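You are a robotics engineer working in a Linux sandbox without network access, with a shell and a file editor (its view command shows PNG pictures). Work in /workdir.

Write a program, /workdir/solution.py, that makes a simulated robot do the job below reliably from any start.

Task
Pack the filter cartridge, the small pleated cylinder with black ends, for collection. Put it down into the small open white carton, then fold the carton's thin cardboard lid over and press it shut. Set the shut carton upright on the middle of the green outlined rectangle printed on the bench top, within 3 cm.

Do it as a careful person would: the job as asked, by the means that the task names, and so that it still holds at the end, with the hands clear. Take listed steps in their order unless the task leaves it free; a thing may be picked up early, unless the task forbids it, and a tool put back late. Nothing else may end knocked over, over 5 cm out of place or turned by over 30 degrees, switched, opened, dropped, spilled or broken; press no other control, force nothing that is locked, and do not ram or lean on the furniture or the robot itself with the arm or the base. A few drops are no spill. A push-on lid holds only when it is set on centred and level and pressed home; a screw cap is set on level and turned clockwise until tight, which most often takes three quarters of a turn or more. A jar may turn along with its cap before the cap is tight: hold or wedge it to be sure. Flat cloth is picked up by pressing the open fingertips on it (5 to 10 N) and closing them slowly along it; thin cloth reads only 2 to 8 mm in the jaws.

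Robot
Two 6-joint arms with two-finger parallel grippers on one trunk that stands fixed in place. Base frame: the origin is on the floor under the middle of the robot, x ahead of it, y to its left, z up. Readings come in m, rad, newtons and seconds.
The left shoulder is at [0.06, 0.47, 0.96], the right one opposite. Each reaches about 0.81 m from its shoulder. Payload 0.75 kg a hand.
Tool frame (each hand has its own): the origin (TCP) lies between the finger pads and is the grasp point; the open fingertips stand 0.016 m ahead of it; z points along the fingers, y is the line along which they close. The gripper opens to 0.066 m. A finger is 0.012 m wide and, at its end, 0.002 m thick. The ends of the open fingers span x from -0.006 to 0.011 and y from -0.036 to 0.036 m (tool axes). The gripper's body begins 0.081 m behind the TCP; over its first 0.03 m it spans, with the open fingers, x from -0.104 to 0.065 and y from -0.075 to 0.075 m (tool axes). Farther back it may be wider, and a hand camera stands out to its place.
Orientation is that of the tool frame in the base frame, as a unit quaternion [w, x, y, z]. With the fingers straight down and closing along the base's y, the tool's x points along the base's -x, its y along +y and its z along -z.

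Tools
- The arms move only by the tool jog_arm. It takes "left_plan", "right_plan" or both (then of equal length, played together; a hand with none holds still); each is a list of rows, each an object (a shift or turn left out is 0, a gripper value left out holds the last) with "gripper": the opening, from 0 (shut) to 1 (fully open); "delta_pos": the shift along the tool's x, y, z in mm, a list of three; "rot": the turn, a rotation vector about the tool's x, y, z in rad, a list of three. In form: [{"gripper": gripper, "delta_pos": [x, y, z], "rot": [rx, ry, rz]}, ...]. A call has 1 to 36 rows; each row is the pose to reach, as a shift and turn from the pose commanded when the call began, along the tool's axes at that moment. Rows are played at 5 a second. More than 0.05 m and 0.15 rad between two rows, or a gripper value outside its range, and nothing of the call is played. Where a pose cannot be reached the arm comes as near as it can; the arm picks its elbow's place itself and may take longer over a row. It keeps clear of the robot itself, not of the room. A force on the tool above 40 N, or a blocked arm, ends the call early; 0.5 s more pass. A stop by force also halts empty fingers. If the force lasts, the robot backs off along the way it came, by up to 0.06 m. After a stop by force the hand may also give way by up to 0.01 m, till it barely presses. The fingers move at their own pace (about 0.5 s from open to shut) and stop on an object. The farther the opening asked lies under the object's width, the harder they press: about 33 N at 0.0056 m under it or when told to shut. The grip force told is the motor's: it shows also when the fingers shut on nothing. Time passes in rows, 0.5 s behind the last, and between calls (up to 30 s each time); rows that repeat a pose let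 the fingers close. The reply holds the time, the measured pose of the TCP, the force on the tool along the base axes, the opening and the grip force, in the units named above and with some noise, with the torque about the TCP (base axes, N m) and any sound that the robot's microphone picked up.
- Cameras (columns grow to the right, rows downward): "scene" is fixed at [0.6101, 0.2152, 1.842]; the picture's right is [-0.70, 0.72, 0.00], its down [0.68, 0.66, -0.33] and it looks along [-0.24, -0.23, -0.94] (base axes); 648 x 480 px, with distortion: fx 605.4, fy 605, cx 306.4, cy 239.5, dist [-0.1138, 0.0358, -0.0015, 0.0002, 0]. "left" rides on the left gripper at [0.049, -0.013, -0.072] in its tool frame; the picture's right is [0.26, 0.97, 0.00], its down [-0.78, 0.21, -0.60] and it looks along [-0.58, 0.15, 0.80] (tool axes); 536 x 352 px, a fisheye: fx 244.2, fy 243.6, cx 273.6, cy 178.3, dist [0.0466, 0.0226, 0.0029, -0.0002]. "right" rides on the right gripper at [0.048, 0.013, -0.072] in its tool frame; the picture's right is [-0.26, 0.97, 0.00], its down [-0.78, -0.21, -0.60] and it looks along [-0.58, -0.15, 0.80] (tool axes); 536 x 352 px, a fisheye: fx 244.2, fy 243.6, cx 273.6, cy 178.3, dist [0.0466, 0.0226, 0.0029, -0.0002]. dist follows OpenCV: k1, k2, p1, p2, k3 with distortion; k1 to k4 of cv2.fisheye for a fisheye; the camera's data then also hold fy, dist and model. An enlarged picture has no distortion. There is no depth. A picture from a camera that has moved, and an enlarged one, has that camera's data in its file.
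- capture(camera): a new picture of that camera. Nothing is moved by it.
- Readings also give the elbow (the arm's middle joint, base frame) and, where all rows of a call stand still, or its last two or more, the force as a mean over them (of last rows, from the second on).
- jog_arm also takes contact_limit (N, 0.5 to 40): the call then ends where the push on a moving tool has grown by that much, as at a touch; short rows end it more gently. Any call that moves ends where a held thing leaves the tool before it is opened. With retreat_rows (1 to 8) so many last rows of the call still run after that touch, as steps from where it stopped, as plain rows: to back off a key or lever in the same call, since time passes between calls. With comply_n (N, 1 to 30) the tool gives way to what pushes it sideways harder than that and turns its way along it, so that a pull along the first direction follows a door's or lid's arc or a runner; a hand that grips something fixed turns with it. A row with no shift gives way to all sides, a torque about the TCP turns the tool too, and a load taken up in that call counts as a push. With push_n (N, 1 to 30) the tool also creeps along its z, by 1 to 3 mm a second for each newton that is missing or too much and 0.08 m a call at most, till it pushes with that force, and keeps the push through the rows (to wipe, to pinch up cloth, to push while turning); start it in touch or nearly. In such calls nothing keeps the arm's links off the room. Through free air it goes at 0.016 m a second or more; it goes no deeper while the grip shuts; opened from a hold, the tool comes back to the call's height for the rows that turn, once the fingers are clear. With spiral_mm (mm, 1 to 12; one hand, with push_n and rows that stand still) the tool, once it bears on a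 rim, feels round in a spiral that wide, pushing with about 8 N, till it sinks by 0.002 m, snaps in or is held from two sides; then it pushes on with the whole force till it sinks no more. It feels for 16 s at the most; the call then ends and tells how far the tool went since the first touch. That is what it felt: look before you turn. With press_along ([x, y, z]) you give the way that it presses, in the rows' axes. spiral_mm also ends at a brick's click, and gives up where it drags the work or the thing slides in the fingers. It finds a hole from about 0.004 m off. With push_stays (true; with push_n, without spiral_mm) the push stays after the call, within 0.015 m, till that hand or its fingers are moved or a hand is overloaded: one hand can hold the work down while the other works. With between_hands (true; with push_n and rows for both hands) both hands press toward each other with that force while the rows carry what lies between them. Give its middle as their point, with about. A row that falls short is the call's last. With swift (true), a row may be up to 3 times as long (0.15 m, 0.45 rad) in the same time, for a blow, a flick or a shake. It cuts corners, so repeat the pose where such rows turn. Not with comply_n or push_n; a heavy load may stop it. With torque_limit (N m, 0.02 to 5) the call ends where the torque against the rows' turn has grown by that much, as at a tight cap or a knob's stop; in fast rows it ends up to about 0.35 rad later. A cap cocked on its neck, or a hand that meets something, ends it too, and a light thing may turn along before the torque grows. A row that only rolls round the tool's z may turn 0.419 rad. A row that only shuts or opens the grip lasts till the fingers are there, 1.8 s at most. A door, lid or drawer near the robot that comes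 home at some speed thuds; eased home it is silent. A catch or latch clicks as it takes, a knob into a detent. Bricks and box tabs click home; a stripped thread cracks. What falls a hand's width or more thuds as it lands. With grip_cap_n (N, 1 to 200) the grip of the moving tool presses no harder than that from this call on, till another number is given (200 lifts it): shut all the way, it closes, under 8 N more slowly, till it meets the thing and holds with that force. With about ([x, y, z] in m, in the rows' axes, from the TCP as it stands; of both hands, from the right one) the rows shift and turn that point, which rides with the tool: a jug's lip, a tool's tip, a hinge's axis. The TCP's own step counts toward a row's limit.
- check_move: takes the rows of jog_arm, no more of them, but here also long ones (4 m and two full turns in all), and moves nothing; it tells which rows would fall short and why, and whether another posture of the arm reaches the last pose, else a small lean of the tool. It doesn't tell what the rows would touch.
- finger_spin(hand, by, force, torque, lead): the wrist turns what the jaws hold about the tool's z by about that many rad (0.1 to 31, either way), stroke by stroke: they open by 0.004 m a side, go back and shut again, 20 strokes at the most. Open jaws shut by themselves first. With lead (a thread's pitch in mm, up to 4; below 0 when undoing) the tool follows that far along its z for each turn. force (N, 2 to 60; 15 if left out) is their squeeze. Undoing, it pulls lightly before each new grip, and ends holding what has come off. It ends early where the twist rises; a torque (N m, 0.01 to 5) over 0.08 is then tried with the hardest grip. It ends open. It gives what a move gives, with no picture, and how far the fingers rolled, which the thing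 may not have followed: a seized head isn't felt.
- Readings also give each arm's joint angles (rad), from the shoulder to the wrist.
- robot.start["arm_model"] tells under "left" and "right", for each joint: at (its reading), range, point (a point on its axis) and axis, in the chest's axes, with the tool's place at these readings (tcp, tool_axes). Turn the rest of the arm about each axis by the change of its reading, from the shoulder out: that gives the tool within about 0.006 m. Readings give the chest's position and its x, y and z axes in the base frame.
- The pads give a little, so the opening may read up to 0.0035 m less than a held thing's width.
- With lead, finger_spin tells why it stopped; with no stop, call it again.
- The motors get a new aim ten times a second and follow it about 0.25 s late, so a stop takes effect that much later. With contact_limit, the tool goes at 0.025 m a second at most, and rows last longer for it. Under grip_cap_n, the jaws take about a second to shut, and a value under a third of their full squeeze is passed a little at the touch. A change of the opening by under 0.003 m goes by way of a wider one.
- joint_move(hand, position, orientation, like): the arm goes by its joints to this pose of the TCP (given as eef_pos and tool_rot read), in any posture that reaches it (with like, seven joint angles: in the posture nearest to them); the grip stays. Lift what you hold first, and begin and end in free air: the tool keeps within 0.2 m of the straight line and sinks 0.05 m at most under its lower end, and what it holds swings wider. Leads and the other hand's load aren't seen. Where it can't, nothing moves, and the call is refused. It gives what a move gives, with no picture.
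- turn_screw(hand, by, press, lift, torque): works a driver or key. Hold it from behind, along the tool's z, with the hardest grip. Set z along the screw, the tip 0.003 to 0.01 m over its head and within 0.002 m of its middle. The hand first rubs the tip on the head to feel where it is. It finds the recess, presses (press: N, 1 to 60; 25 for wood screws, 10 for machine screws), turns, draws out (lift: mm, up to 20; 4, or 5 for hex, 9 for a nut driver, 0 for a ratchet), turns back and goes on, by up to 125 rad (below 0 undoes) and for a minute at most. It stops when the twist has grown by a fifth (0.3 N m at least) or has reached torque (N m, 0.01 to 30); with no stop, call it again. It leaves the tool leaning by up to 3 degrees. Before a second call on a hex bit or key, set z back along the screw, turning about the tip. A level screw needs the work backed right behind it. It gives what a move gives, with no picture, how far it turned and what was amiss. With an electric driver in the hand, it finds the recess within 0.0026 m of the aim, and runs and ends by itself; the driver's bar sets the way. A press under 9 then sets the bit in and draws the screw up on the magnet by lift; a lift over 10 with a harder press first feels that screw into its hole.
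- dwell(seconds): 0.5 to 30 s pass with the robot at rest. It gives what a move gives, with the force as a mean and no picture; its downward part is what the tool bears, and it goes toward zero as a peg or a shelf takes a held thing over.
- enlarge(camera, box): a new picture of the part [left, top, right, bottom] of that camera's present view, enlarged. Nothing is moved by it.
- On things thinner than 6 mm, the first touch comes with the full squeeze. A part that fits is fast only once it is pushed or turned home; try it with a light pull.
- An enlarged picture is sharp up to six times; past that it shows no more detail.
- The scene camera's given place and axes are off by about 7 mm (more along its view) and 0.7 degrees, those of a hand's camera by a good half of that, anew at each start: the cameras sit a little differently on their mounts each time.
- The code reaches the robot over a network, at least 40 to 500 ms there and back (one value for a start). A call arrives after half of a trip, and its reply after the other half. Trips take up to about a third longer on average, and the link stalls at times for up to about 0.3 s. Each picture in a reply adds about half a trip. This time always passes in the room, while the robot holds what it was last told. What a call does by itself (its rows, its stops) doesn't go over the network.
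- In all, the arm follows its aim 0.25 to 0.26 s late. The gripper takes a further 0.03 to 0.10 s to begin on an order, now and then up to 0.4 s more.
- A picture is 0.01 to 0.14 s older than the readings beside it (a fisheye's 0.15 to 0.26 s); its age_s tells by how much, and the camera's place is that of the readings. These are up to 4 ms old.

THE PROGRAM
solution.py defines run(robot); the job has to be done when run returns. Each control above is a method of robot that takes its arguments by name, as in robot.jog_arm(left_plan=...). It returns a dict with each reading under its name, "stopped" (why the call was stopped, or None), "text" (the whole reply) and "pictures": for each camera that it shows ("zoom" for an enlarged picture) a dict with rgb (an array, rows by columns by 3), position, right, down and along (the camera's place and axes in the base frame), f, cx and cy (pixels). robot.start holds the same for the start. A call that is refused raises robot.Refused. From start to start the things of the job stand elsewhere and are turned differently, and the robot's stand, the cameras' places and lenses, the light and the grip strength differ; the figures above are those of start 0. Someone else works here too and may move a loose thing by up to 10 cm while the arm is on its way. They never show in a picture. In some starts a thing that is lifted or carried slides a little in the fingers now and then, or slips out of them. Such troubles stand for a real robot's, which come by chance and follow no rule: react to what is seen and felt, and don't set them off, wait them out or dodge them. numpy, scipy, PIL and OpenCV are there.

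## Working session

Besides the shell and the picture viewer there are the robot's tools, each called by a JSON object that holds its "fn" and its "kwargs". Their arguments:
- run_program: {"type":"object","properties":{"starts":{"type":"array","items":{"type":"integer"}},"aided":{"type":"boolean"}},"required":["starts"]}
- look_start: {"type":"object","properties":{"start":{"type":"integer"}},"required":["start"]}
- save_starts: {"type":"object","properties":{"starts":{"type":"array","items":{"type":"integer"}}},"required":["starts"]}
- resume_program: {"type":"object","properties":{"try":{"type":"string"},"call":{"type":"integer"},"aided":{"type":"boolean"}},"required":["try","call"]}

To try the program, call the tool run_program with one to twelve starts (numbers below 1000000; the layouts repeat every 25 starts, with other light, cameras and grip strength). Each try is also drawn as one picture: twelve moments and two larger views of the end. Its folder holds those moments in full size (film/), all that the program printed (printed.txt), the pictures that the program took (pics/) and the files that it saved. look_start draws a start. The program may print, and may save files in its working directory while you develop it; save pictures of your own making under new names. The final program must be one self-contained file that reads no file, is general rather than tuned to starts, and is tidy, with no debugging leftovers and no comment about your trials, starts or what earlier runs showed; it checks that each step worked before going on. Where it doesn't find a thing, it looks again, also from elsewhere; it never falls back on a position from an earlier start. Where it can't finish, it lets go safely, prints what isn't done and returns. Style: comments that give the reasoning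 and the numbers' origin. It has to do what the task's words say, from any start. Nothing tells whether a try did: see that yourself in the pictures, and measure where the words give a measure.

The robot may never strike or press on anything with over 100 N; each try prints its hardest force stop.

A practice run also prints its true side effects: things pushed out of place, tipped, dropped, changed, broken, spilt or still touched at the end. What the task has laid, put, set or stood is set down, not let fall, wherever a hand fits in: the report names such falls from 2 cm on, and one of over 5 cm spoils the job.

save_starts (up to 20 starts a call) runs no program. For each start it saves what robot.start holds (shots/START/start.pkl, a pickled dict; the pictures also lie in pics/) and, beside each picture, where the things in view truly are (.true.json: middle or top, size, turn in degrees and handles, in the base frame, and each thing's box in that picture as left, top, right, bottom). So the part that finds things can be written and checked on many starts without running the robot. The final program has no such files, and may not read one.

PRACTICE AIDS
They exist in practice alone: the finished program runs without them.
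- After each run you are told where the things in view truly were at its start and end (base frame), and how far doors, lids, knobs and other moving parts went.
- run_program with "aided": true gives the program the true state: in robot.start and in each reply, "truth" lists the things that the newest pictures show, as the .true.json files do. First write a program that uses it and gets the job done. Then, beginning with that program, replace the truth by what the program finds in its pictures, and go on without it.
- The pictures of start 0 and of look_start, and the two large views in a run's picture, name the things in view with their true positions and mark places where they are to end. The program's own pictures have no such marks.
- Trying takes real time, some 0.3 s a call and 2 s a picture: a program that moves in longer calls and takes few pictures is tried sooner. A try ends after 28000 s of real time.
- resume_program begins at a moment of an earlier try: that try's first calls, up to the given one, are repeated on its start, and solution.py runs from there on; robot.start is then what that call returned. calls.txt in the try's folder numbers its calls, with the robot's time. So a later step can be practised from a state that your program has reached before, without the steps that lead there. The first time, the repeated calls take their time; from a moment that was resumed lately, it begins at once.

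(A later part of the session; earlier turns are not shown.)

```bash
cd /workdir/dev; cat p4_arm.py; cat p5_plan.py
```

```text
# -------------------------------------------------------------------- the arms
class Arm:
    """One arm, steered in the frame of the scene camera's findings.

    The true tool pose is the one read, turned by twist about the TCP and moved by
    shift; both are renewed whenever the hand's camera sees a known thing."""

    # A joint comes to rest SAG below its command and FRICTION short of it (rad),
    # as measured on free moves.  The commands allow for both.
    SAG = np.array([0, 20, 4, 0, 6, 0]) / 1000
    FRICTION = np.array([3.5, 17, 10, 5, 4, 5]) / 1000

    def __init__(self, robot, hand):
        self.robot, self.hand = robot, hand
        self.twist, self.shift = np.eye(3), np.zeros(3)
        self.lens, self.lens_match = np.eye(4), 0.0     # where the camera truly sits on the hand
        self.sag, self.way = self.SAG, np.zeros(6)      # way: each joint's last direction
        self.hold = None                                # set while the fingers are at a thing
        self.trail = []                                 # the way it has come with a load
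        self.clicked = self.parked = self.low = self.aimed = False
        self.note(robot.start)
        self.aim, self.command = self.q, self.reading

    def note(self, reply):
        angles = np.array(reply[f"{self.hand}_joint angles"])[[0, 1, 3, 4, 5, 6]] * MIRROR[self.hand]
        self.reading = pose(forward(self.hand, angles)[:3, :3], reply[f"{self.hand}_eef_pos"])
        self.q, self.opening = joints_for(self.hand, self.reading), reply[f"{self.hand}_opening"]
        self.clicked |= any(line.startswith("heard") and "click" in line for line in reply["text"].splitlines())
        if reply["stopped"]:
            self.aim, self.way = self.q, np.zeros(6)
            self.command = forward(self.hand, self.compensated())
            raise Retry(f"the {self.hand} arm was stopped: {reply['stopped']}")

    def to_world(self, T):
        return pose(self.twist @ T[:3, :3], T[:3, 3] + self.shift)

    def from_world(self, T):
        return pose(self.twist.T @ T[:3, :3], T[:3, 3] - self.shift)

    @property
    def pose(self):
        return self.to_world(self.reading)

    @property
    def goal(self):
        return self.to_world(forward(self.hand, self.aim))

    def compensated(self):
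        return self.aim - self.sag + self.FRICTION * self.way

    def play(self, commands, gripper=None, **options):
        """Send tool poses as rows, filled in to keep within a row's and a call's limits."""
        commands = between([self.command, *commands], 0.04, 0.13)
        for first in range(0, len(commands), 36):
            part = commands[first:first + 36]
            rows = [{"delta_pos": (1000 * step[:3, 3]).tolist(), "rot": vector_of(step[:3, :3]).tolist()}
                    for step in inverse(self.command) @ part]
            if gripper is not None:
                rows[0]["gripper"] = gripper
            reply = self.robot.jog_arm(**{f"{self.hand}_plan": rows}, **options)
            self.command = part[-1]
            self.note(reply)

    def follow(self, angles):
        commands = []
        for q in angles:
            self.way, self.aim = np.clip(self.way + (q - self.aim) / 0.002, -1, 1), q
            commands.append(forward(self.hand, self.compensated()))
        if self.trail:
            self.trail.extend(angles)
        self.play(commands)

    def go(self, *poses, step=0.015):
        """Through these poses in straight lines, by this step every 0.2 s."""
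        angles = joints_for(self.hand, between([forward(self.hand, self.aim), *map(self.from_world, poses)],
                                               step, 0.1))
        if np.abs(np.diff([self.aim, *angles], axis=0)).max() > 1.5:
            raise Retry(f"the {self.hand} wrist would have to flip on the way")
        self.follow(angles)

    def settle(self, tolerance=0.002):
        """In free air: work off what is left between aim and reading."""
        for _ in range(3):
            if gap(self.pose, self.goal)[0] < tolerance:
                return
            error, before = self.aim - self.q, self.compensated()
            off = np.abs(error) > np.array([1.2, 1.5, 2, 5, 4, 8]) / 1000
            short = off & (error * self.way > 0)
            # A joint that fell short is asked for more; one that overshot is eased back.
            self.sag = self.sag - 0.6 * error * short
            self.way = np.where(off, np.sign(error) * np.where(short, 1, 0.8), self.way)
            self.play([forward(self.hand, before + part * (self.compensated() - before)) for part in (0.5, 0.8, 1)])

    def grip(self, opening, force=25):
        self.play([self.command] * 2, gripper=min(1.0, opening / MAX_OPENING), grip_cap_n=force)

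    def swing(self, q):
        """A long move by the joints, high above the bench."""
        before = self.aim, self.way, self.sag
        self.aim, self.way, self.sag = q, np.sign(q - self.q), self.SAG
        angles = self.compensated()
        T = forward(self.hand, angles)
        x, y, z, w = Rotation.from_matrix(T[:3, :3]).as_quat()
        try:
            reply = self.robot.joint_move(hand=self.hand, position=T[:3, 3].tolist(), orientation=[w, x, y, z],
                                          like=np.insert(angles * MIRROR[self.hand], 2, 0).tolist())
        except self.robot.Refused as refusal:
            self.aim, self.way, self.sag = before
            raise Retry(f"the {self.hand} arm cannot swing there: {refusal}") from refusal
        self.command = T
        self.note(reply)

    def come_to(self, T):
        """From the parking place to a pose over the bench, by way of one well above it."""
        q = joints_for(self.hand, self.from_world(T))
        self.parked = False
        self.swing(raised(q))
        self.low = True
        self.follow(np.linspace(raised(q), q, 7)[1:])

    def rise(self):
        if self.low:
            self.follow(np.linspace(self.aim, raised(self.aim), 7)[1:])
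            self.low = False

    def holding(self):
        """Whether the jaws stand at the thing's width, less what the pads give."""
        return max(self.hold.width - 0.0055, 0.0008) < self.opening < self.hold.width + 0.0025

    def let_go(self):
        """Open and back out.  A load that is still aloft first goes back to where it came from."""
        trail, self.trail = np.array(self.trail), []
        if len(trail):
            self.note(self.robot.dwell(seconds=1.0))
            if self.holding():
                self.follow(trail[np.abs(trail - self.q).sum(axis=1).argmin()::-1])
        self.grip(self.hold.opening)
        hold, self.hold = self.hold, None
        self.go(hold.clear_of(self.goal), step=0.008)

    def park(self):
        """Wait, empty and open, straight ahead of the shoulder and out of the view."""
        if self.hold is not None:
            self.let_go()
        self.rise()
        if not self.parked:
            self.swing(joints_for(self.hand, pose(tool_axes(0, 0), SHOULDER[self.hand] + [0.24, 0, 0.2])))
            self.parked, self.aimed, self.twist = True, False, np.eye(3)
        if self.opening < MAX_OPENING - 0.002:
            self.grip(MAX_OPENING)

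    def convex_parts(self):
        """What the fingers hide from the camera.  Their backs are bevelled, so they look thinner than they are."""
        seen = np.minimum(FINGER, [1, 1, 1, 0.021])
        return [apply(self.pose, finger_corners(side, self.opening, sections))
                for side in (-1, 1) for sections in (seen[2:], seen[1:3])]

    def view(self):
        """A picture from the hand's camera, once the arm is at rest."""
        self.note(self.robot.dwell(seconds=0.5))
        if self.lens_match < 0.6 and self.opening > MAX_OPENING - 0.002:
            self.find_lens()
        return View(self.robot, self.hand, self.pose @ self.lens @ inverse(self.reading)).ignore(self.convex_parts())

    def find_lens(self):
        """The camera sits some millimetres off its given place; the fingertips tell how."""
        picture = View(self.robot, self.hand).whole
        guesses = search(picture, fingers_outline, self.reading, (0.013,) * 3, [0 * UP], count=6, step=0.0012)
        score, fingers = best_fit(picture, fingers_outline, guesses, 0.003, rad(0.3))
        if score > max(self.lens_match, 0.48):
            self.lens, self.lens_match = inverse(fingers) @ self.reading, score

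    def aim_at(self, thing, span, view=None):
        """Find a thing within span of its place with the hand's camera, and so the hand itself."""
        picture = (view or self.view()).close_up(thing.points, span)
        turns = turns_about_z(thing.turns if span > 0.015 else [0])
        # The height is the surest part: the bench's is known, and the readings' is good to 0.005.
        # From close by, half hidden by the fingers, a thing tells little about the tilt; a former look holds.
        tilt = 1 if self.aimed else 3
        leeway = ((span / 2, span / 2, 0.005), rad([tilt, tilt, 3 if span > 0.015 else 2]))
        guesses = search(picture, thing.outline, thing.pose, (span, span, 0.01), turns, step=span / 10)
        score, found = best_fit(picture, thing.outline, guesses, *leeway, thing.pose)
        true = thing.pose @ inverse(found) @ self.pose
        distance, angle = gap(true, self.reading)
        # Scene camera and readings together are off by 0.03 m and 6 degrees at most.
        if score < thing.least_match or distance > 0.04 or angle > rad(9):
            raise Retry(f"the {self.hand} hand does not find the {thing.name} where it was")
        self.twist, self.shift = true[:3, :3] @ self.reading[:3, :3].T, true[:3, 3] - self.reading[:3, 3]
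        self.aimed = True


# -------------------------------------------------------------------- planning
THINGS_HEIGHT = 0.055           # taken for all that is on the bench map: the trays are 0.05
MARGIN = 0.012                  # kept from other things wherever it can be
LOW, HIGH = 0.016, 0.076        # carrying heights: just off the bench, and over a carton's rim
YAWS = rad(np.arange(0, 360, 15))
NO_POINTS = np.empty((0, 3))


class Hold:
    """One way for a hand to take a thing: the tool's pose and the way in and out."""

    def __init__(self, hand, heading, tilt, tips, opening, width, back=0.0, up=0.03, cost=0.0):
        self.hand, self.opening, self.width, self.back, self.up, self.cost = hand, opening, width, back, up, cost
        self.pose = tips_at(tool_axes(heading, tilt), tips)
        self.near = self.clear_of(self.pose)
        # The first look is taken from farther off and steeply enough to see the thing's top.
        axes = tool_axes(heading, np.clip(tilt, -rad(35), rad(35)))
        self.look = drawn_in(hand, tips_at(axes, [*tips[:2], BENCH_Z + 0.03] - 0.125 * axes[:, 2]))

    def clear_of(self, T):
        """The pose from which the fingers go in to T, and to which they come out."""
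        return shifted(T, self.up * UP - self.back * unit(T[:3, 2] * [1, 1, 0]))

    def resembles(self, other):
        distance, angle = gap(self.pose, other.pose)
        return self.hand == other.hand and distance < 0.02 and angle < 0.45


def clamps(hand, T):
    """Across the carton's width from one end, flat enough to pass under the open lid."""
    return [Hold(hand, bearing(T[:3, 0]) + turn, rad(58), apply(T, [-0.024 * np.cos(turn), 0, 0.03]),
                 MAX_OPENING, 2 * BOX_Y, back=0.033, up=0.006, cost=0.4) for turn in (0, np.pi)]


def carton_holds(hand, carton):
    T, yaw = carton.pose, bearing(carton.pose[:3, 0])
    holds = clamps(hand, T)
    for turn in (0, np.pi):
        for tilt in rad([-45, -30, -15, 0, 15, 30, 45]):
            if carton.lid < 30:
                holds.append(Hold(hand, yaw + turn, tilt, apply(T, [0, 0, 0.034]), MAX_OPENING, 2 * BOX_Y, up=0.04))
                continue
            # The open carton is pinched by its front wall or an end wall, 0.017 below the rim.
            walls = [(0, x, -BOX_Y + WALL / 2) for x in (0, -0.012, 0.012, -0.026, 0.026)]
            walls += [(np.pi / 2, end * (BOX_X - WALL / 2), y) for end in (-1, 1) for y in (0, -0.008, 0.008)]
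            holds += [Hold(hand, yaw + turn + along, tilt, apply(T, [x, y, 0.044]), 0.024, WALL, up=0.032,
                           cost=4 * np.hypot(x, y) + 0.15 * abs(tilt)) for along, x, y in walls]
    return holds


def cartridge_holds(hand, cartridge):
    T = cartridge.pose
    if cartridge.standing:
        # By its top third, so that the fingers' thin ends are all that enters the carton.
        return [Hold(hand, heading, tilt, T[:3, 3] + CART_HALF * UP + tool_axes(heading, tilt) @ [-0.003, 0, TIP],
                     MAX_OPENING, 2 * CART_R, up=0.036, cost=0.2 * abs(tilt))
                for heading in YAWS for tilt in rad([-45, -30, -15, -8, 0, 10, 20, 30, 45])]
    # Taken aslant, a lying cartridge can be turned upright by tilting the other way.
    return [Hold(hand, bearing(T[:3, 2]) + turn, tilt, T[:3, 3] + tool_axes(bearing(T[:3, 2]) + turn, tilt)[:, 2] * 0.008,
                 MAX_OPENING, 2 * CART_R, up=0.04)
            for turn in (0, np.pi) for tilt in rad([-55, -45, -35, -15, 0, 15, 35, 45, 55])]


def standing_on(spots):
    return np.array([pose(rot_z(yaw), spot + CART_HALF * UP) for spot in spots for yaw in YAWS]).reshape(-1, 4, 4)


def in_tool_frames(poses, points):
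    return (points - poses[:, None, :3, 3]) @ poses[:, :3, :3]


def from_frames(poses, points):
    return points @ np.swapaxes(poses[:, :3, :3], 1, 2) + poses[:, None, :3, 3]


def room_from(points, poses, opening):
    """The least distance between these points and a hand at any of these poses."""
    return distance_to_hand(in_tool_frames(np.array(poses), points), opening).min(initial=1.0)


def room_over(bench, points):
    return np.maximum(points[..., 2] - BENCH_Z - THINGS_HEIGHT, bench.at(bench.to_things, points) - 0.003).min()


def hand_room(bench, others, poses, opening):
    """The room that a hand has at these poses: from the map, from other points, from the bench."""
    points = from_frames(np.array(poses), hand_points(opening))
    if points[..., 2].min() < BENCH_Z + 0.005:
        return -1.0
    return min(room_over(bench, points), room_from(others, poses, opening))


def load_room(bench, others, poses, thing):
    """The same for a carried thing at these poses of its own."""
    return min(room_over(bench, from_frames(poses, box_points(*thing.body, 0.03))),
               thing.distance(in_tool_frames(poses, others)).min(initial=1.0))


def unbroken(hand, poses):
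    """Whether the arm can run through these closely spaced poses."""
    return np.isfinite(strain(hand, poses)).all() and np.abs(np.diff(joints_for(hand, poses), axis=0)).max() < 0.9


def usable(holds, bench, own, others):
    """The holds that the arms reach without touching anything, with strain added to their cost."""
    kept = []
    for hold in holds:
        effort = strain(hold.hand, np.array([hold.pose, hold.near])).max()
        if np.isinf(effort):
            continue
        approach = between([hold.look, hold.look, hold.near], 0.03, 0.2)
        entry = between([hold.near, hold.near, hold.pose], 0.012, 0.2)
        if not unbroken(hold.hand, approach) or room_from(own, entry, hold.opening) < 0.0015:
            continue
        # Before the first look the hand may be 0.02 m off, so it needs more room there.
        room = min(hand_room(bench, others, entry, hold.opening),
                   hand_room(bench, np.vstack([own, others]), approach[:1], MAX_OPENING) - 0.012,
                   hand_room(bench, others, approach, hold.opening))
        if room > 0.002 and room_from(own, approach, hold.opening) > 0.0015:
            hold.cost += effort + max(0, 1 - room / (1.5 * MARGIN))
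            kept.append(hold)
    return kept


def detours(a, b, around):
    """Level ways from a to b as two waypoints each: straight, then round a thing, the shortest first."""
    yield (a + b) / 2, (a + b) / 2
    yield b, b
    if around is not None:
        inner, outer = (around * [1, 1, 0] + ring(radius, a[2], 12) for radius in (0.11, 0.15))
        for ways in (zip(inner, inner), [(outer[(i + k) % 12], inner[i]) for i in range(12) for k in (-2, 2)]):
            yield from sorted(ways, key=lambda way: np.linalg.norm(np.diff([a, *way, b], axis=0), axis=1).sum())[:8]


def routes(start, goal, heights, around):
    """Ways to carry a thing from one pose to another, as closely spaced poses of the thing.

    It is lifted to the first height and rises to the second at the last waypoint.  On the
    way it is turned about the vertical, either way round, and about its own y to stand it up."""
    turn = wrap(bearing(goal[:3, 1]) - bearing(start[:3, 1]))
    tip = vector_of(start[:3, :3].T @ rot_z(-turn) @ goal[:3, :3])
    a, b = start[:3, 3], goal[:3, 3]
    low, high = np.outer(heights, UP)
    for first, last in detours(a, b, around):
        places = np.array([a + low, first + low, last + low, last + high, b + high])
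        turned = np.array([0, 0, 0, 0, 1] if first is b else [0, 0.5, 0.75, 0.75, 1])
        for spin in (turn, turn - np.copysign(2 * np.pi, turn)):
            marks = np.cumsum([0, *np.maximum(np.linalg.norm(np.diff(places, axis=0), axis=1) / 0.02,
                                              np.diff(turned) * (abs(spin) + np.linalg.norm(tip)) / 0.2) + 1e-6])
            at = np.union1d(marks, np.arange(0, marks[-1]))
            chain = np.array([np.interp(at, marks, column) for column in (*places.T, turned)]).T
            yield np.array([pose(rot_z(part * spin) @ start[:3, :3] @ rot_of(part * tip), place)
                            for *place, part in chain])


def plan_carry(bench, thing, holds, goals, costs, other, height, into=False):
    """The cheapest (hold, route, goal) that takes a thing to one of these goals, or None.

    With into, the goals lie within the other thing, which is the carton."""
    if not holds or not len(goals):
        return None
    others = NO_POINTS if other is None else other.points
    around = None if other is None else other.pose[:3, 3]
    heights = (height, HIGH if into else height)
    grips = [inverse(thing.pose) @ hold.pose for hold in holds]
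    lifted = goals + pose(np.eye(3), max(heights[1], 0.035) * UP) - np.eye(4)
    table = []
    for hold, grip in zip(holds, grips):
        roll = np.abs(joints_for(hold.hand, goals @ grip) - joints_for(hold.hand, hold.pose))[:, 3:].sum(axis=1)
        table.append(costs + hold.cost + 0.08 * roll
                     + np.maximum(strain(hold.hand, goals @ grip), strain(hold.hand, lifted @ grip)))
    table, pairs = np.array(table), []
    for h, g in zip(*np.unravel_index(np.argsort(table, axis=None), table.shape)):
        if np.isinf(table[h, g]) or len(pairs) == 400:
            break
        hold, end = holds[h], goals[g] @ grips[h]
        leaving = [end, shifted(end, 0.06 * UP) if into else hold.clear_of(end)]
        if hand_room(bench, others, leaving, RELEASE if into else hold.opening) > (0.003 if into else MARGIN):
            pairs.append((hold, grips[h], goals[g]))
    # The best pairs are much alike, so a spread of the later ones is tried too.
    for hold, grip, goal in pairs[:12] + pairs[12::1 + len(pairs) // 25]:
        # A thing that stands close to another may leave with no more room than it has.
        start = shifted(thing.pose, height * UP)[None]
        least = min(MARGIN, load_room(bench, others, start, thing), hand_room(bench, others, start @ grip, hold.width))
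        for route in routes(thing.pose, goal, heights, around):
            if (load_room(bench, others, route, thing) > least - 0.001 and unbroken(hold.hand, route @ grip)
                    and hand_room(bench, others, route @ grip, hold.width) > least - 0.001):
                return hold, route, goal
    return None


# ------------------------------------------------------ where the carton should stand
RELEASE = 0.041                 # opening that frees the cartridge and still fits in the carton
FOLD_STYLES = ((-112, 45), (-125, 45), (-100, 45), (-112, 55), (-125, 55))


def fold_pose(style, lid, off=0.0):
    """The shut left fingers on the lid's outside, 0.05 from the hinge, in the carton frame.

    Wide open, the lid's edge rides on the fingers' flank, so the tips keep farther off."""
    off += np.interp(lid, [0, 50, 90, 130, 150], [0.003, 0.004, 0.005, 0.012, 0.015])
    return tips_at(tool_axes(*rad(style)), apply(lid_frame(lid), [0.003, -0.05, off]))


def fold_path(style, lid):
    """Poses in the carton frame: to look from, 0.03 short of the lid, and along its arc."""
    lid = max(lid, 45)
    short = shifted(fold_pose(style, lid), 0.03 * lid_frame(min(lid, 90))[:3, 2])
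    arc = [fold_pose(style, angle) for angle in np.linspace(lid, 0, 1 + int(lid / 6))]
    return np.array([shifted(short, -0.06 * short[:3, 2]), short, *arc])


def plan_fold(bench, carton, clamp):
    """The left hand's best path for shutting the carton in this clamp, as (cost, path)."""
    holder = apply(clamp.pose, hand_points(clamp.width))
    options = [(np.inf, None)]
    for rank, style in enumerate(FOLD_STYLES):
        path = carton.pose @ fold_path(style, carton.lid)
        if unbroken("left", path) and hand_room(bench, holder, path, 0) > MARGIN:
            options.append((clamp.cost + strain("left", path).max() + 0.1 * rank, path))
    return min(options, key=lambda option: option[0])


def fold_costs(bench, poses, lid):
    """How well each of these carton poses would suit the folding."""
    clamp = clamps("right", np.eye(4))[0]
    right = np.max([strain("right", poses @ T) for T in (clamp.pose, clamp.near)], axis=0)
    # A carton that is drawn by one wall may land 8 degrees askew, which should still do.
    right += np.max([strain("right", poses @ pose(rot_z(turn), 0) @ clamp.near) for turn in rad([-8, 8])],
                    axis=0).clip(max=1.5) / 2
    left = np.min([np.max([strain("left", poses @ T) for T in fold_path(style, lid)[[0, 1, 5, -1]]], axis=0)
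                   for style in FOLD_STYLES[:2]], axis=0)
    # The right hand's camera hangs low behind the clamped end.
    behind = bench.at(bench.to_things, from_frames(poses, np.array([[-0.09, 0, 0], [-0.15, 0, 0]]))).min(axis=1)
    return np.where(behind > 0.05, right + left, np.inf)


def pack_costs(poses, lid, cartridge, holds):
    """The same for putting the cartridge in, with one of these holds on it."""
    inside = Carton(np.eye(4), lid).points
    costs, cheapest = np.full(len(poses), np.inf), {}
    for hold in sorted(holds, key=lambda hold: -hold.cost):
        cheapest[hold.hand, round(hold.pose[2, 0], 2)] = hold
    for hold in cheapest.values():
        grip = pose(rot_z(-bearing(hold.pose[:3, 1])), 0) @ shifted(hold.pose, -cartridge.pose[:3, 3])
        for yaw in YAWS:
            put = pose(rot_z(yaw), (FLOOR + CART_HALF) * UP) @ grip
            if room_from(inside, [put, shifted(put, 0.06 * UP)], RELEASE) > 0.004:
                effort = strain(hold.hand, poses @ shifted(put, HIGH * UP))
                # Over 0.5 the arm is within 0.012 m of a limit, and the carton may land that far off.
                costs = np.minimum(costs, hold.cost + effort + (effort > 0.5))
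    # The way in is long if the lid stands between.
    costs += 1.5 * np.maximum(np.sum(unit(cartridge.pose[:3, 3] - poses[:, :3, 3]) * poses[:, :3, 1], axis=1) - 0.3, 0)
    # Carton and lid must leave the hand room to fetch the cartridge.
    apart = np.linalg.norm(from_frames(poses, np.array([[0, 0, 0], [0, 0.04, 0]]))[..., :2]
                           - cartridge.pose[:2, 3], axis=2).min(axis=1)
    return np.where(apart > 0.11, costs + 10 * np.maximum(0.14 - apart, 0), np.inf)
```

```bash
cd /workdir/dev; cat p1_base.py p2_vision.py
```

```text
"""Pack the filter cartridge, shut the carton and set it on the green rectangle.

The program works in rounds.  Each round parks the hands, finds carton and
cartridge in the scene camera and does the next step that is still missing, so a
thing that was moved or has slipped is simply met again in the next round:

  1. draw the open carton, by one wall, to a spot that both arms can reach;
  2. stand the cartridge in it;
  3. clamp the carton with the right hand (its crease is stiffer than its hold
     on the bench), fold the lid over and press it shut with the left;
  4. set it down on the middle of the rectangle.

The scene camera is off by a centimetre or two and the arm readings by some
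degrees, so every grasp is aimed with the hand's own camera.  Lengths are in
metres; poses are 4x4 matrices in the base frame.
"""
from contextlib import suppress
from functools import lru_cache, partial

import cv2
import numpy as np
from scipy.spatial.transform import Rotation

# ------------------------------------------------------------------ the things
# Sizes were measured on the parts themselves.
BENCH_Z = 0.93
MARK_SIZE, MARK_LINE = (0.213, 0.164), 0.004    # the rectangle's outer size and its line's width
WORK_X, WORK_Y = (0.2, 0.68), (-0.44, 0.44)     # the stretch that the arms can reach
# Carton frame: origin under its middle, x along it, y toward the hinge.
BOX_X, BOX_Y, BOX_H = 0.045, 0.030, 0.061       # half length, half width, height
WALL, FLOOR = 0.0022, 0.004
LID_LEN, TAB_AT, TAB_DEEP = 0.060, 0.0575, 0.0105
LID_OPEN = 130                                  # degrees: where the crease holds the open lid
# Cartridge frame: origin in the middle of its body, z toward the spigot.
CART_R, CART_HALF, CAP = 0.018, 0.0225, 0.004
SPIGOT_R, SPIGOT_H = 0.007, 0.006

# ------------------------------------------------------------------- the robot
HANDS = ("left", "right")
MAX_OPENING = 0.066
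TIP = 0.016                                     # fingertips ahead of the TCP
# Link vectors, from robot.start["arm_model"]; the left arm mirrors the right.
SHOULDER = {"left": np.array([0.06, 0.47, 0.96]), "right": np.array([0.06, -0.47, 0.96])}
MIRROR = {"left": np.array([-1.0, 1, 1, -1, 1, -1]), "right": np.ones(6)}
UPPER_ARM, FOREARM, WRIST_TO_TCP = np.array([0.05955, 0.0, 0.3]), 0.3, 0.1998
MAX_SPAN = 0.585                                # shoulder to wrist; 0.02 is left for aiming
JOINT_LOW = np.array([-3.054, -1.815, 0.035, -3.054, -1.833, -3.054])
JOINT_HIGH = np.array([3.054, 1.222, 3.107, 3.054, 2.199, 3.054])

UP = np.array([0.0, 0.0, 1.0])
rad = np.radians


class Retry(Exception):
    """A step did not work out; the next round looks again and goes on from there."""


# -------------------------------------------------------------------- geometry
def rot_x(a):
    c, s = np.cos(a), np.sin(a)
    return np.array([[1, 0, 0], [0, c, -s], [0, s, c]])


def rot_y(a):
    c, s = np.cos(a), np.sin(a)
    return np.array([[c, 0, s], [0, 1, 0], [-s, 0, c]])


def rot_z(a):
    c, s = np.cos(a), np.sin(a)
    return np.array([[c, -s, 0], [s, c, 0], [0, 0, 1]])


def rot_of(vector):
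    return cv2.Rodrigues(np.asarray(vector, float))[0]


def vector_of(rotation):
    return Rotation.from_matrix(rotation).as_rotvec()


def pose(rotation, position):
    T = np.eye(4)
    T[:3, :3], T[:3, 3] = rotation, position
    return T


def inverse(T):
    return pose(T[:3, :3].T, -T[:3, :3].T @ T[:3, 3])


def apply(T, points):
    return np.asarray(points) @ T[:3, :3].T + T[:3, 3]


def shifted(T, shift):
    return pose(T[:3, :3], T[:3, 3] + shift)


def blend(A, B, share):
    turn = share * vector_of(A[:3, :3].T @ B[:3, :3])
    return pose(A[:3, :3] @ rot_of(turn), A[:3, 3] + share * (B[:3, 3] - A[:3, 3]))


def between(poses, step, turn):
    """A chain of poses filled in with steps of at most this shift and turn, less the first."""
    chain = []
    for A, B in zip(poses[:-1], poses[1:]):
        distance, angle = gap(A, B)
        count = max(1, int(np.ceil(max(distance / step, angle / turn))))
        chain += [blend(A, B, (i + 1) / count) for i in range(count)]
    return np.array(chain)


def gap(A, B):
    """Distance and angle between two poses."""
    cosine = (np.trace(A[:3, :3].T @ B[:3, :3]) - 1) / 2
    return np.linalg.norm(A[:3, 3] - B[:3, 3]), np.arccos(np.clip(cosine, -1, 1))


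def wrap(angle):
    return (angle + np.pi) % (2 * np.pi) - np.pi


def bearing(vector):
    return np.arctan2(vector[1], vector[0])


def unit(vector):
    return vector / (np.linalg.norm(vector, axis=-1, keepdims=True) + 1e-12)


def lean(T):
    """Angle between a thing's own z and the vertical."""
    return np.arccos(np.clip(T[2, 2], -1, 1))


def carton_at(xy, yaw):
    return pose(rot_z(yaw), [xy[0], xy[1], BENCH_Z])


def standing_at(xy, floor=BENCH_Z):
    return pose(np.eye(3), [xy[0], xy[1], floor + CART_HALF])


def lying_at(xy, spigot_bearing, floor=BENCH_Z):
    return pose(rot_z(spigot_bearing) @ rot_y(np.pi / 2), [xy[0], xy[1], floor + CART_R])


def tool_axes(heading, tilt):
    """Fingers down, then tilted to point toward heading; the camera trails behind."""
    return rot_z(heading) @ rot_y(np.pi - tilt)


def tips_at(axes, point):
    """The tool pose that has the middle of the fingertips at this point."""
    return pose(axes, np.asarray(point) - TIP * axes[:, 2])


def ring(radius, z, count=16):
    angles = np.linspace(0, 2 * np.pi, count, endpoint=False)
    return np.c_[radius * np.cos(angles), radius * np.sin(angles), np.full(count, z)]


def box_points(low, high, spacing=1.0):
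    """A lattice that fills a box; with the default spacing, just its corners."""
    axes = [np.linspace(a, b, int(np.ceil((b - a) / spacing)) + 1) for a, b in zip(low, high)]
    return np.stack(np.meshgrid(*axes), -1).reshape(-1, 3)


def box_distance(points, low, high):
    return np.maximum(low - points, points - high).max(axis=-1)


# ---------------------------------------------------------------------- shapes
def lid_frame(lid):
    """The lid, open by so many degrees: origin on the hinge, -y to the free edge, z outward."""
    return pose(rot_x(-rad(lid)), [0, BOX_Y + 0.0005, BOX_H + 0.001])


def carton_boxes(lid):
    """Floor, walls, lid and tab as (pose in the carton frame, half sizes)."""
    level, w, h = np.eye(3), WALL / 2, BOX_H / 2
    boxes = [(pose(level, [0, 0, FLOOR / 2]), (BOX_X, BOX_Y, FLOOR / 2))]
    for side in (-1, 1):
        boxes.append((pose(level, [side * (BOX_X - w), 0, h]), (w, BOX_Y, h)))
        boxes.append((pose(level, [0, side * (BOX_Y - w), h]), (BOX_X, w, h)))
    if lid is not None:
        hinge = lid_frame(lid)
        boxes.append((hinge @ pose(level, [0, -LID_LEN / 2, 0]), (BOX_X, LID_LEN / 2, 0.001)))
        boxes.append((hinge @ pose(level, [0, -TAB_AT, -TAB_DEEP / 2]), (0.036, 0.0007, TAB_DEEP / 2)))
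    return [(frame, np.array(half)) for frame, half in boxes]


# A finger is a wedge.  Its cross-sections in the tool frame: z, x from, x to, thickness.
FINGER = np.array([(-0.081, -0.02, 0.022, 0.042), (-0.056, -0.029, 0.031, 0.035),
                   (-0.039, -0.024, 0.028, 0.027), (-0.004, -0.009, 0.014, 0.011),
                   (TIP, -0.002, 0.009, 0.003)])
# The rest of the hand, as boxes in the tool frame: finger rail, wrist, the bracket
# that stands out along -x and the hand camera on its stalk along +x.
HAND_BOXES = np.array([[(-0.025, -0.075, -0.111), (0.025, 0.075, -0.081)],
                       [(-0.035, -0.035, -0.22), (0.035, 0.035, -0.111)],
                       [(-0.104, -0.028, -0.14), (-0.035, 0.028, -0.085)],
                       [(0.03, -0.026, -0.1), (0.067, 0.026, -0.068)]])
BODY_POINTS = np.vstack([box_points(low, high, 0.03) for low, high in HAND_BOXES])


def finger_corners(side, opening, sections=FINGER):
    return np.array([[x, side * (opening / 2 + y), z]
                     for z, x0, x1, thick in sections for x in (x0, x1) for y in (0, thick)])


def hand_points(opening):
    return np.vstack([BODY_POINTS, finger_corners(-1, opening), finger_corners(1, opening)])


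def distance_to_hand(points, opening):
    """How far points, given in the tool frame, are from the hand; below 0 inside it."""
    x, y, z = np.moveaxis(points, -1, 0)
    x0, x1, thick = (np.interp(z, FINGER[:, 0], column) for column in FINGER.T[1:])
    y = np.abs(y) - opening / 2
    fingers = np.max([x0 - x, x - x1, -y, y - thick, z - TIP, FINGER[0, 0] - z], axis=0)
    return np.min([fingers] + [box_distance(points, *box) for box in HAND_BOXES], axis=0)


# ------------------------------------------------------------------ kinematics
def forward(hand, q):
    waist = rot_z(q[0])
    forearm = waist @ rot_y(q[1] + q[2])
    axes = forearm @ rot_z(q[3]) @ rot_y(q[4]) @ rot_z(q[5])
    return pose(axes, SHOULDER[hand] + waist @ rot_y(q[1]) @ UPPER_ARM
                + FOREARM * forearm[:, 2] + WRIST_TO_TCP * axes[:, 2])


def wrist_of(hand, T):
    return T[..., :3, 3] - WRIST_TO_TCP * T[..., :3, 2] - SHOULDER[hand]


def joints_for(hand, T):
    """Joint angles for one pose or many, elbow up; beyond its reach the arm is stretched."""
    x, y, z = np.moveaxis(wrist_of(hand, T), -1, 0)
    upper, crook = np.linalg.norm(UPPER_ARM), np.arctan2(UPPER_ARM[0], UPPER_ARM[2])
    span = np.clip(np.sqrt(x * x + y * y + z * z), 0.1, upper + FOREARM - 0.002)
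    waist = np.arctan2(y, x)
    rise = np.arctan2(np.hypot(x, y), z) - np.arccos((upper ** 2 + span ** 2 - FOREARM ** 2) / (2 * upper * span))
    bend = np.arccos((span ** 2 - upper ** 2 - FOREARM ** 2) / (2 * upper * FOREARM))
    back = Rotation.from_euler("ZY", np.stack([waist, rise + bend], -1).reshape(-1, 2)).inv().as_matrix()
    rest = back.reshape(T[..., :3, :3].shape) @ T[..., :3, :3]
    return np.stack([waist, rise - crook, bend + crook, np.arctan2(rest[..., 1, 2], rest[..., 0, 2]),
                     np.arccos(np.clip(rest[..., 2, 2], -1, 1)),
                     np.arctan2(rest[..., 2, 1], -rest[..., 2, 0])], -1)


def strain(hand, T):
    """0 for poses that suit the arm, more near its limits, infinite beyond them.

    The limits: a nearly straight arm, a nearly straight wrist and the joints' ends."""
    q = joints_for(hand, T)
    room = np.stack([(MAX_SPAN - np.linalg.norm(wrist_of(hand, T), axis=-1)) / 0.04,
                     (q[..., 4] - 0.22) / 0.25,
                     (np.minimum(q - JOINT_LOW, JOINT_HIGH - q).min(axis=-1) - 0.1) / 0.3])
    return np.where(room.min(axis=0) < 0, np.inf, np.sum(np.maximum(1 - room, 0) ** 2, axis=0))


def drawn_in(hand, T):
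    """The pose, moved level toward the shoulder as far as it takes to be in easy reach."""
    wrist = wrist_of(hand, T)
    excess = np.hypot(*wrist[:2]) - np.sqrt(max((MAX_SPAN - 0.005) ** 2 - wrist[2] ** 2, 0.01))
    return shifted(T, -max(excess, 0) * unit(wrist * [1, 1, 0]))


def raised(q):
    """The arm swung up about its shoulder, which lifts the hand by some 0.12 m."""
    return q - [0, 0.22, 0, 0, 0, 0]


# -------------------------------------------------------------------- pictures
def bench_grid(cell):
    x, y = np.meshgrid(np.arange(*WORK_X, cell), np.arange(*WORK_Y, cell), indexing="ij")
    return np.dstack([x, y, np.full(x.shape, BENCH_Z)])


class Picture:
    """A picture with its camera model.  correction moves the camera's given place."""

    def __init__(self, data, correction=np.eye(4)):
        self.rgb = data["rgb"].astype(np.float32)
        self.focal = np.array([data["f"], data.get("fy", data["f"])])
        self.centre = np.array([data["cx"], data["cy"]])
        self.model, self.dist = data.get("model"), data.get("dist")
        u, _, v = np.linalg.svd(np.array([data["right"], data["down"], data["along"]]).T)
        self.axes, self.eye = correction[:3, :3] @ u @ v, apply(correction, data["position"])
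        self.size = np.array(self.rgb.shape[1::-1])
        self.blocked = np.zeros(self.rgb.shape[:2], np.uint8)
        self.edges = edge_map(self.rgb)
        # Colours are judged against the bench's, so light and colour cast drop out.
        shade = self.rgb / self.bench_colour()
        self.level = shade.mean(axis=2)
        self.tint = np.ptp(shade, axis=2) / (self.level + 0.1)

    def bench_colour(self):
        pixels = self.project(bench_grid(0.005))
        shown = self.shows(pixels)
        colours = self.sample(self.rgb, pixels)[shown] if shown.sum() > 50 else self.rgb.reshape(-1, 3)
        grey = colours.mean(axis=1)
        return np.median(colours[grey >= np.percentile(grey, 65)], axis=0) + 1

    def project(self, points):
        p = (np.asarray(points, float) - self.eye) @ self.axes
        if self.model == "fisheye":
            off_axis = np.hypot(p[..., 0], p[..., 1]) + 1e-12
            angle = np.arctan2(off_axis, p[..., 2])
            bent = angle * np.polyval([*self.dist[::-1], 1], angle ** 2)
            flat = p[..., :2] * (bent / off_axis)[..., None]
        else:
            flat = p[..., :2] / np.maximum(p[..., 2:], 1e-3)
            if self.model == "radial":
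                k1, k2, p1, p2, k3 = self.dist
                x, y = flat[..., 0], flat[..., 1]
                r2 = x * x + y * y
                gain = np.polyval([k3, k2, k1, 1], np.minimum(r2, 1.0))
                flat = np.stack([x * gain + 2 * p1 * x * y + p2 * (r2 + 2 * x * x),
                                 y * gain + 2 * p2 * x * y + p1 * (r2 + 2 * y * y)], -1)
        return flat * self.focal + self.centre

    def sample(self, image, pixels):
        """Bilinear look-up of an (n, m, 2) array of pixels; zero outside the picture."""
        return cv2.remap(image, np.clip(pixels, -9, 9999).astype(np.float32), None, cv2.INTER_LINEAR)

    def shows(self, pixels):
        """Which pixels lie in the picture and are not left out."""
        inside = np.all((pixels > 1) & (pixels < self.size - 2), axis=-1)
        column, row = np.moveaxis(np.clip(pixels, 0, self.size - 1).astype(int), -1, 0)
        return inside & (self.blocked[row, column] == 0)

    def block(self, bodies):
        """Leave out what these convex bodies hide, and 0.002 m around it."""
        for corners in bodies:
            margin = round(0.002 / self.pixel_size(corners.mean(axis=0)))
            corners = corners[(corners - self.eye) @ self.axes[:, 2] > 0.005]
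            if len(corners) >= 3:
                hull = cv2.convexHull(np.clip(self.project(corners), -9000, 9000).round().astype(np.int32))
                cv2.fillConvexPoly(self.blocked, hull, 1)
                cv2.polylines(self.blocked, [hull], True, 1, 2 * margin + 1)
        self.edges[self.blocked > 0] = 0

    def read(self, image, points):
        """An image's values at those of the points that are in view."""
        pixels = self.project(points)
        return self.sample(image, pixels[None])[0][self.shows(pixels)]

    def keep_only(self, corners):
        """Leave out all but what shows through this convex window."""
        window = np.zeros_like(self.blocked)
        cv2.fillConvexPoly(window, cv2.convexHull(self.project(corners).astype(np.int32)), 1)
        self.blocked[window == 0] = 1
        self.edges[window == 0] = 0

    def pixel_size(self, point):
        return np.linalg.norm(np.asarray(point) - self.eye) / self.focal[0]


class View:
    """What one camera shows at present: the whole picture, and enlargements on request."""

    def __init__(self, robot, camera, correction=np.eye(4)):
        self.robot, self.camera, self.correction, self.ignored = robot, camera, correction, []
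        self.whole = Picture(robot.capture(camera=camera)["pictures"][camera], correction)

    def ignore(self, bodies):
        """Convex bodies, given by their corners, that are known to stand in the way."""
        self.ignored += bodies
        self.whole.block(bodies)
        return self

    def close_up(self, points, margin):
        """Enlarged, and exposed afresh, around these points with a margin in metres."""
        pixels = self.whole.project(points)
        margin = margin / self.whole.pixel_size(points.mean(axis=0))
        low = np.clip(pixels.min(axis=0) - margin, 0, self.whole.size - 40)
        high = np.clip(pixels.max(axis=0) + margin, low + 40, self.whole.size)
        reply = self.robot.enlarge(camera=self.camera, box=[int(v) for v in (*low, *high)])
        picture = Picture(reply["pictures"]["zoom"], self.correction)
        picture.block(self.ignored)
        return picture


def edge_map(rgb):
    """Edges as doubled-angle vectors of length 0 to 1.

    White card on a white bench differs by a few grey levels only, so each edge is
    scaled by its own surroundings: a faint sharp edge counts about as much as a
    bold one, a soft shadow does not."""
    smooth = cv2.GaussianBlur(rgb, (0, 0), 0.9)
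    gx = cv2.Sobel(smooth, cv2.CV_32F, 1, 0, scale=0.125)
    gy = cv2.Sobel(smooth, cv2.CV_32F, 0, 1, scale=0.125)
    xx, yy, xy = (gx * gx).mean(2), (gy * gy).mean(2), (gx * gy).mean(2)
    strength = np.sqrt(xx + yy)
    around = cv2.GaussianBlur(strength, (0, 0), 3.0)
    peak = cv2.dilate(strength, np.ones((5, 5), np.uint8))
    grain = 1.5 * np.percentile(strength, 40) + 0.2
    weight = np.maximum(strength - 0.6 * around, 0) / (np.maximum(peak - 0.6 * around, 0) + grain)
    return np.dstack([xx - yy, 2 * xy]) * (weight / (xx + yy + 1e-6))[..., None]


# ------------------------------------------------- outlines and how they are fitted
def along_lines(lines, spacing):
    points, tangents = [], []
    for a, b in np.asarray(lines, float):
        count = max(2, int(np.linalg.norm(b - a) / spacing))
        points.append(a + np.outer((np.arange(count) + 0.5) / count, b - a))
        tangents.append(np.tile(unit(b - a), (count, 1)))
    return np.vstack(points), np.vstack(tangents)


def rectangle(x, y, z):
    corners = [(x, y, z), (-x, y, z), (-x, -y, z), (x, -y, z)]
    return [(corners[i - 1], corners[i]) for i in range(4)]


def hidden_by(boxes, points, eye):
    """Which points lie behind one of the boxes, seen from the eye."""
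    hidden = np.zeros(len(points), bool)
    for frame, half in boxes:
        back = inverse(frame)
        start = apply(back, points)
        way = apply(back, eye) - start + 1e-12
        half = half - 0.0002
        t0, t1 = (-half - start) / way, (half - start) / way
        hidden |= np.maximum(np.minimum(t0, t1).max(1), 0) < np.minimum(np.maximum(t0, t1).min(1), 1)
    return hidden


@lru_cache(maxsize=None)
def carton_outline(lid):
    """The carton's edges as a function of the eye's place in its frame; lid None: body only."""
    lines = rectangle(BOX_X, BOX_Y, BOX_H) + rectangle(BOX_X - WALL, BOX_Y - WALL, BOX_H)
    lines += rectangle(BOX_X, BOX_Y, 0)
    lines += [(corner, (*corner[:2], BOX_H)) for corner, _ in rectangle(BOX_X, BOX_Y, 0)]
    if lid is not None:
        card = [(-BOX_X, 0, 0), (-BOX_X, -LID_LEN, 0), (BOX_X, -LID_LEN, 0), (BOX_X, 0, 0)]
        tab = [(-0.04, -TAB_AT, -0.001), (-0.033, -TAB_AT, -TAB_DEEP),
               (0.033, -TAB_AT, -TAB_DEEP), (0.04, -TAB_AT, -0.001)]
        for chain in (np.add(card + card[:1], 0.001 * UP), np.add(card, -0.001 * UP), tab):
            chain = apply(lid_frame(lid), chain)
            lines += list(zip(chain[:-1], chain[1:]))
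    points, tangents = along_lines(lines, 0.003)
    boxes = carton_boxes(lid)

    def outline(eye):
        seen = ~hidden_by(boxes, points, eye)
        return points[seen], tangents[seen]
    return outline


def cartridge_outline(eye):
    """The rims of both black caps and of the spigot that face the eye."""
    outward = ring(1, 0, 40)
    around = np.cross(UP, outward)
    points, tangents = [], []
    for radius, z, faces in ((CART_R, CART_HALF, 1), (CART_R, CART_HALF - CAP, 0),
                             (CART_R, CAP - CART_HALF, 0), (CART_R, -CART_HALF, -1),
                             (SPIGOT_R, CART_HALF + SPIGOT_H, 1)):
        rim = radius * outward + z * UP
        seen = (np.sum((eye - rim) * outward, axis=1) > 0) | (faces * (eye[2] - z) > 0)
        if radius < CART_R:
            seen &= (np.arange(len(rim)) % 2 == 0) & (eye[2] > -0.3 * np.hypot(*eye[:2]))
        points.append(rim[seen])
        tangents.append(around[seen])
    spread = np.arccos(min(1.0, CART_R / np.hypot(*eye[:2])))
    if spread > 0.3:                              # the two flanks, where they show
        sides = [rot_z(bearing(eye) + s * spread)[:, 0] for s in (-1, 1)]
        flanks = [along_lines([(CART_R * s - CART_HALF * UP, CART_R * s + CART_HALF * UP) for s in sides], 0.005)]
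        if eye[2] > -0.1 * np.hypot(*eye[:2]):
            flanks.append(along_lines([(SPIGOT_R * s + CART_HALF * UP, SPIGOT_R * s + (CART_HALF + SPIGOT_H) * UP)
                                       for s in sides], 0.002))
        points += [flank[0] for flank in flanks]
        tangents += [flank[1] for flank in flanks]
    return np.vstack(points), np.vstack(tangents)


def mark_border(inset):
    return rectangle(*(np.array(MARK_SIZE) / 2 - inset), 0)


def mark_outline(eye):
    return along_lines(mark_border(0) + mark_border(MARK_LINE), 0.006)


def fingers_outline(eye):
    """The wide-open fingers as their camera sees them: three edges of the tip, three of the window."""
    lines = np.array([[(-0.0004, 0.0328, TIP), (-0.0147, 0.0367, -0.024)],
                      [(-0.0004, 0.0328, TIP), (0.009, 0.0328, TIP)],
                      [(0.009, 0.0359, TIP), (0.013, 0.0443, -0.004)],
                      [(0.0029, 0.0349, -0.0018), (-0.0159, 0.0398, -0.0557)],
                      [(0.0029, 0.0349, -0.0018), (0.0119, 0.0387, -0.0443)],
                      [(-0.0159, 0.0398, -0.0557), (0.0196, 0.0405, -0.0555)]])
    return along_lines([*lines, *(lines * [1, -1, 1])], 0.002)


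def place_outline(picture, outline, T):
    """An outline's points in the base frame, their pixels, normals and weights."""
    points, tangents = outline(apply(inverse(T), picture.eye))
    points, tangents = apply(T, points), tangents @ T[:3, :3].T
    pixels = picture.project(points)
    along = unit(picture.project(points + 1e-4 * tangents) - pixels)
    # An edge seen end-on is short in the picture and counts for less.
    weights = np.linalg.norm(np.cross(unit(points - picture.eye), tangents), axis=1)
    return points, pixels, along[:, ::-1] * [1, -1], weights


def response(picture, edges, pixels, normals):
    """How strongly an edge with these (n) normals shows at these (n, m) pixels."""
    found = picture.sample(edges, pixels)
    x, y = normals[:, :1], normals[:, 1:]
    return found[..., 0] * (x * x - y * y) + found[..., 1] * 2 * x * y


def match(picture, outline, T):
    """The share of the outline that lies on edges, 0 to 1."""
    _, pixels, normals, weights = place_outline(picture, outline, T)
    if not len(pixels):
        return 0.0
    taps = pixels[:, None] + normals[:, None] * np.array([-0.8, 0, 0.8])[:, None]
    found = response(picture, picture.edges, taps, normals).max(1)
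    shown = weights * picture.shows(pixels)
    # Too little in view is no match: at least half of the outline is counted.
    return float(found @ shown / max(shown.sum(), 0.5 * weights.sum(), 1e-6))


def refine(picture, outline, T, shift_sd, turn_sd, expected=None):
    """Pull an outline onto the edges within 0.003 m, ever more narrowly.

    shift_sd and turn_sd tell how far it may stray from the expected pose, along the base axes."""
    start = T if expected is None else expected
    prior = 1 / np.concatenate([np.broadcast_to(shift_sd, 3), np.broadcast_to(turn_sd, 3)]) ** 2
    taps = np.linspace(-2.5, 2.5, 21)
    for width in np.geomspace(max(1.5, 0.003 / picture.pixel_size(T[:3, 3])), 1.0, 9):
        points, pixels, normals, weights = place_outline(picture, outline, T)
        if len(points) < 6:
            break
        across = pixels[:, None] + normals[:, None] * (width * taps)[:, None]
        pull = np.maximum(response(picture, picture.edges, across, normals), 0) ** 2 * np.exp(-taps ** 2 / 2)
        offset = width * (pull @ taps) / (pull.sum(1) + 1e-6)
        weights = weights * np.sqrt(pull.max(1)) * picture.shows(pixels) / (4 * width ** 2)
        slope = np.stack([np.sum((picture.project(points + 1e-5 * axis) - pixels) * normals, 1)
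                          for axis in np.eye(3)], 1) / 1e-5
        jacobian = np.c_[slope, np.cross(points - T[:3, 3], slope)]
        strayed = np.r_[T[:3, 3] - start[:3, 3], vector_of(T[:3, :3] @ start[:3, :3].T)]
        step = np.linalg.solve(jacobian.T * weights @ jacobian + np.diag(prior),
                               1.3 * jacobian.T @ (weights * offset) - prior * strayed)
        T = pose(rot_of(step[3:]) @ T[:3, :3], T[:3, 3] + step[:3])
    return T


def search(picture, outline, T, span, turns, count=8, step=0.003):
    """The best few distinct poses on a grid of shifts (+-span) and turns around T."""
    axes = [np.arange(-int(s / step), int(s / step) + 1) * step for s in span]
    shifts = np.stack(np.meshgrid(*axes), -1).reshape(-1, 3)
    edges = cv2.GaussianBlur(picture.edges, (0, 0), max(0.7, 0.45 * step / picture.pixel_size(T[:3, 3])))
    scores, turned = [], [pose(rot_of(turn) @ T[:3, :3], T[:3, 3]) for turn in turns]
    for U in turned:
        points, _, normals, weights = place_outline(picture, outline, U)
        every = slice(0, None, 1 + len(points) // 130)
        pixels = picture.project(points[every, None] + shifts)
        scores.append(weights[every] @ response(picture, edges, pixels, normals[every])
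                      / (weights[every].sum() + 1e-6))
    scores, found = np.array(scores), []
    for _ in range(count):
        turn, shift = np.unravel_index(scores.argmax(), scores.shape)
        found.append(shifted(turned[turn], shifts[shift]))
        scores[:, np.linalg.norm(shifts - shifts[shift], axis=1) < 1.6 * step] = -1
    return found


def best_fit(picture, outline, guesses, shift_sd, turn_sd, expected=None):
    """Refine each guess; the best as (match, pose).  Far from an expected pose it has to match better."""
    def merit(fit):
        strayed = 0 if expected is None else (fit[1] - expected)[:3, 3] / shift_sd
        return fit[0] - 0.012 * np.sum(np.square(strayed))
    fits = [refine(picture, outline, T, shift_sd, turn_sd, expected) for T in guesses]
    return max(((match(picture, outline, T), T) for T in fits), key=merit)
```

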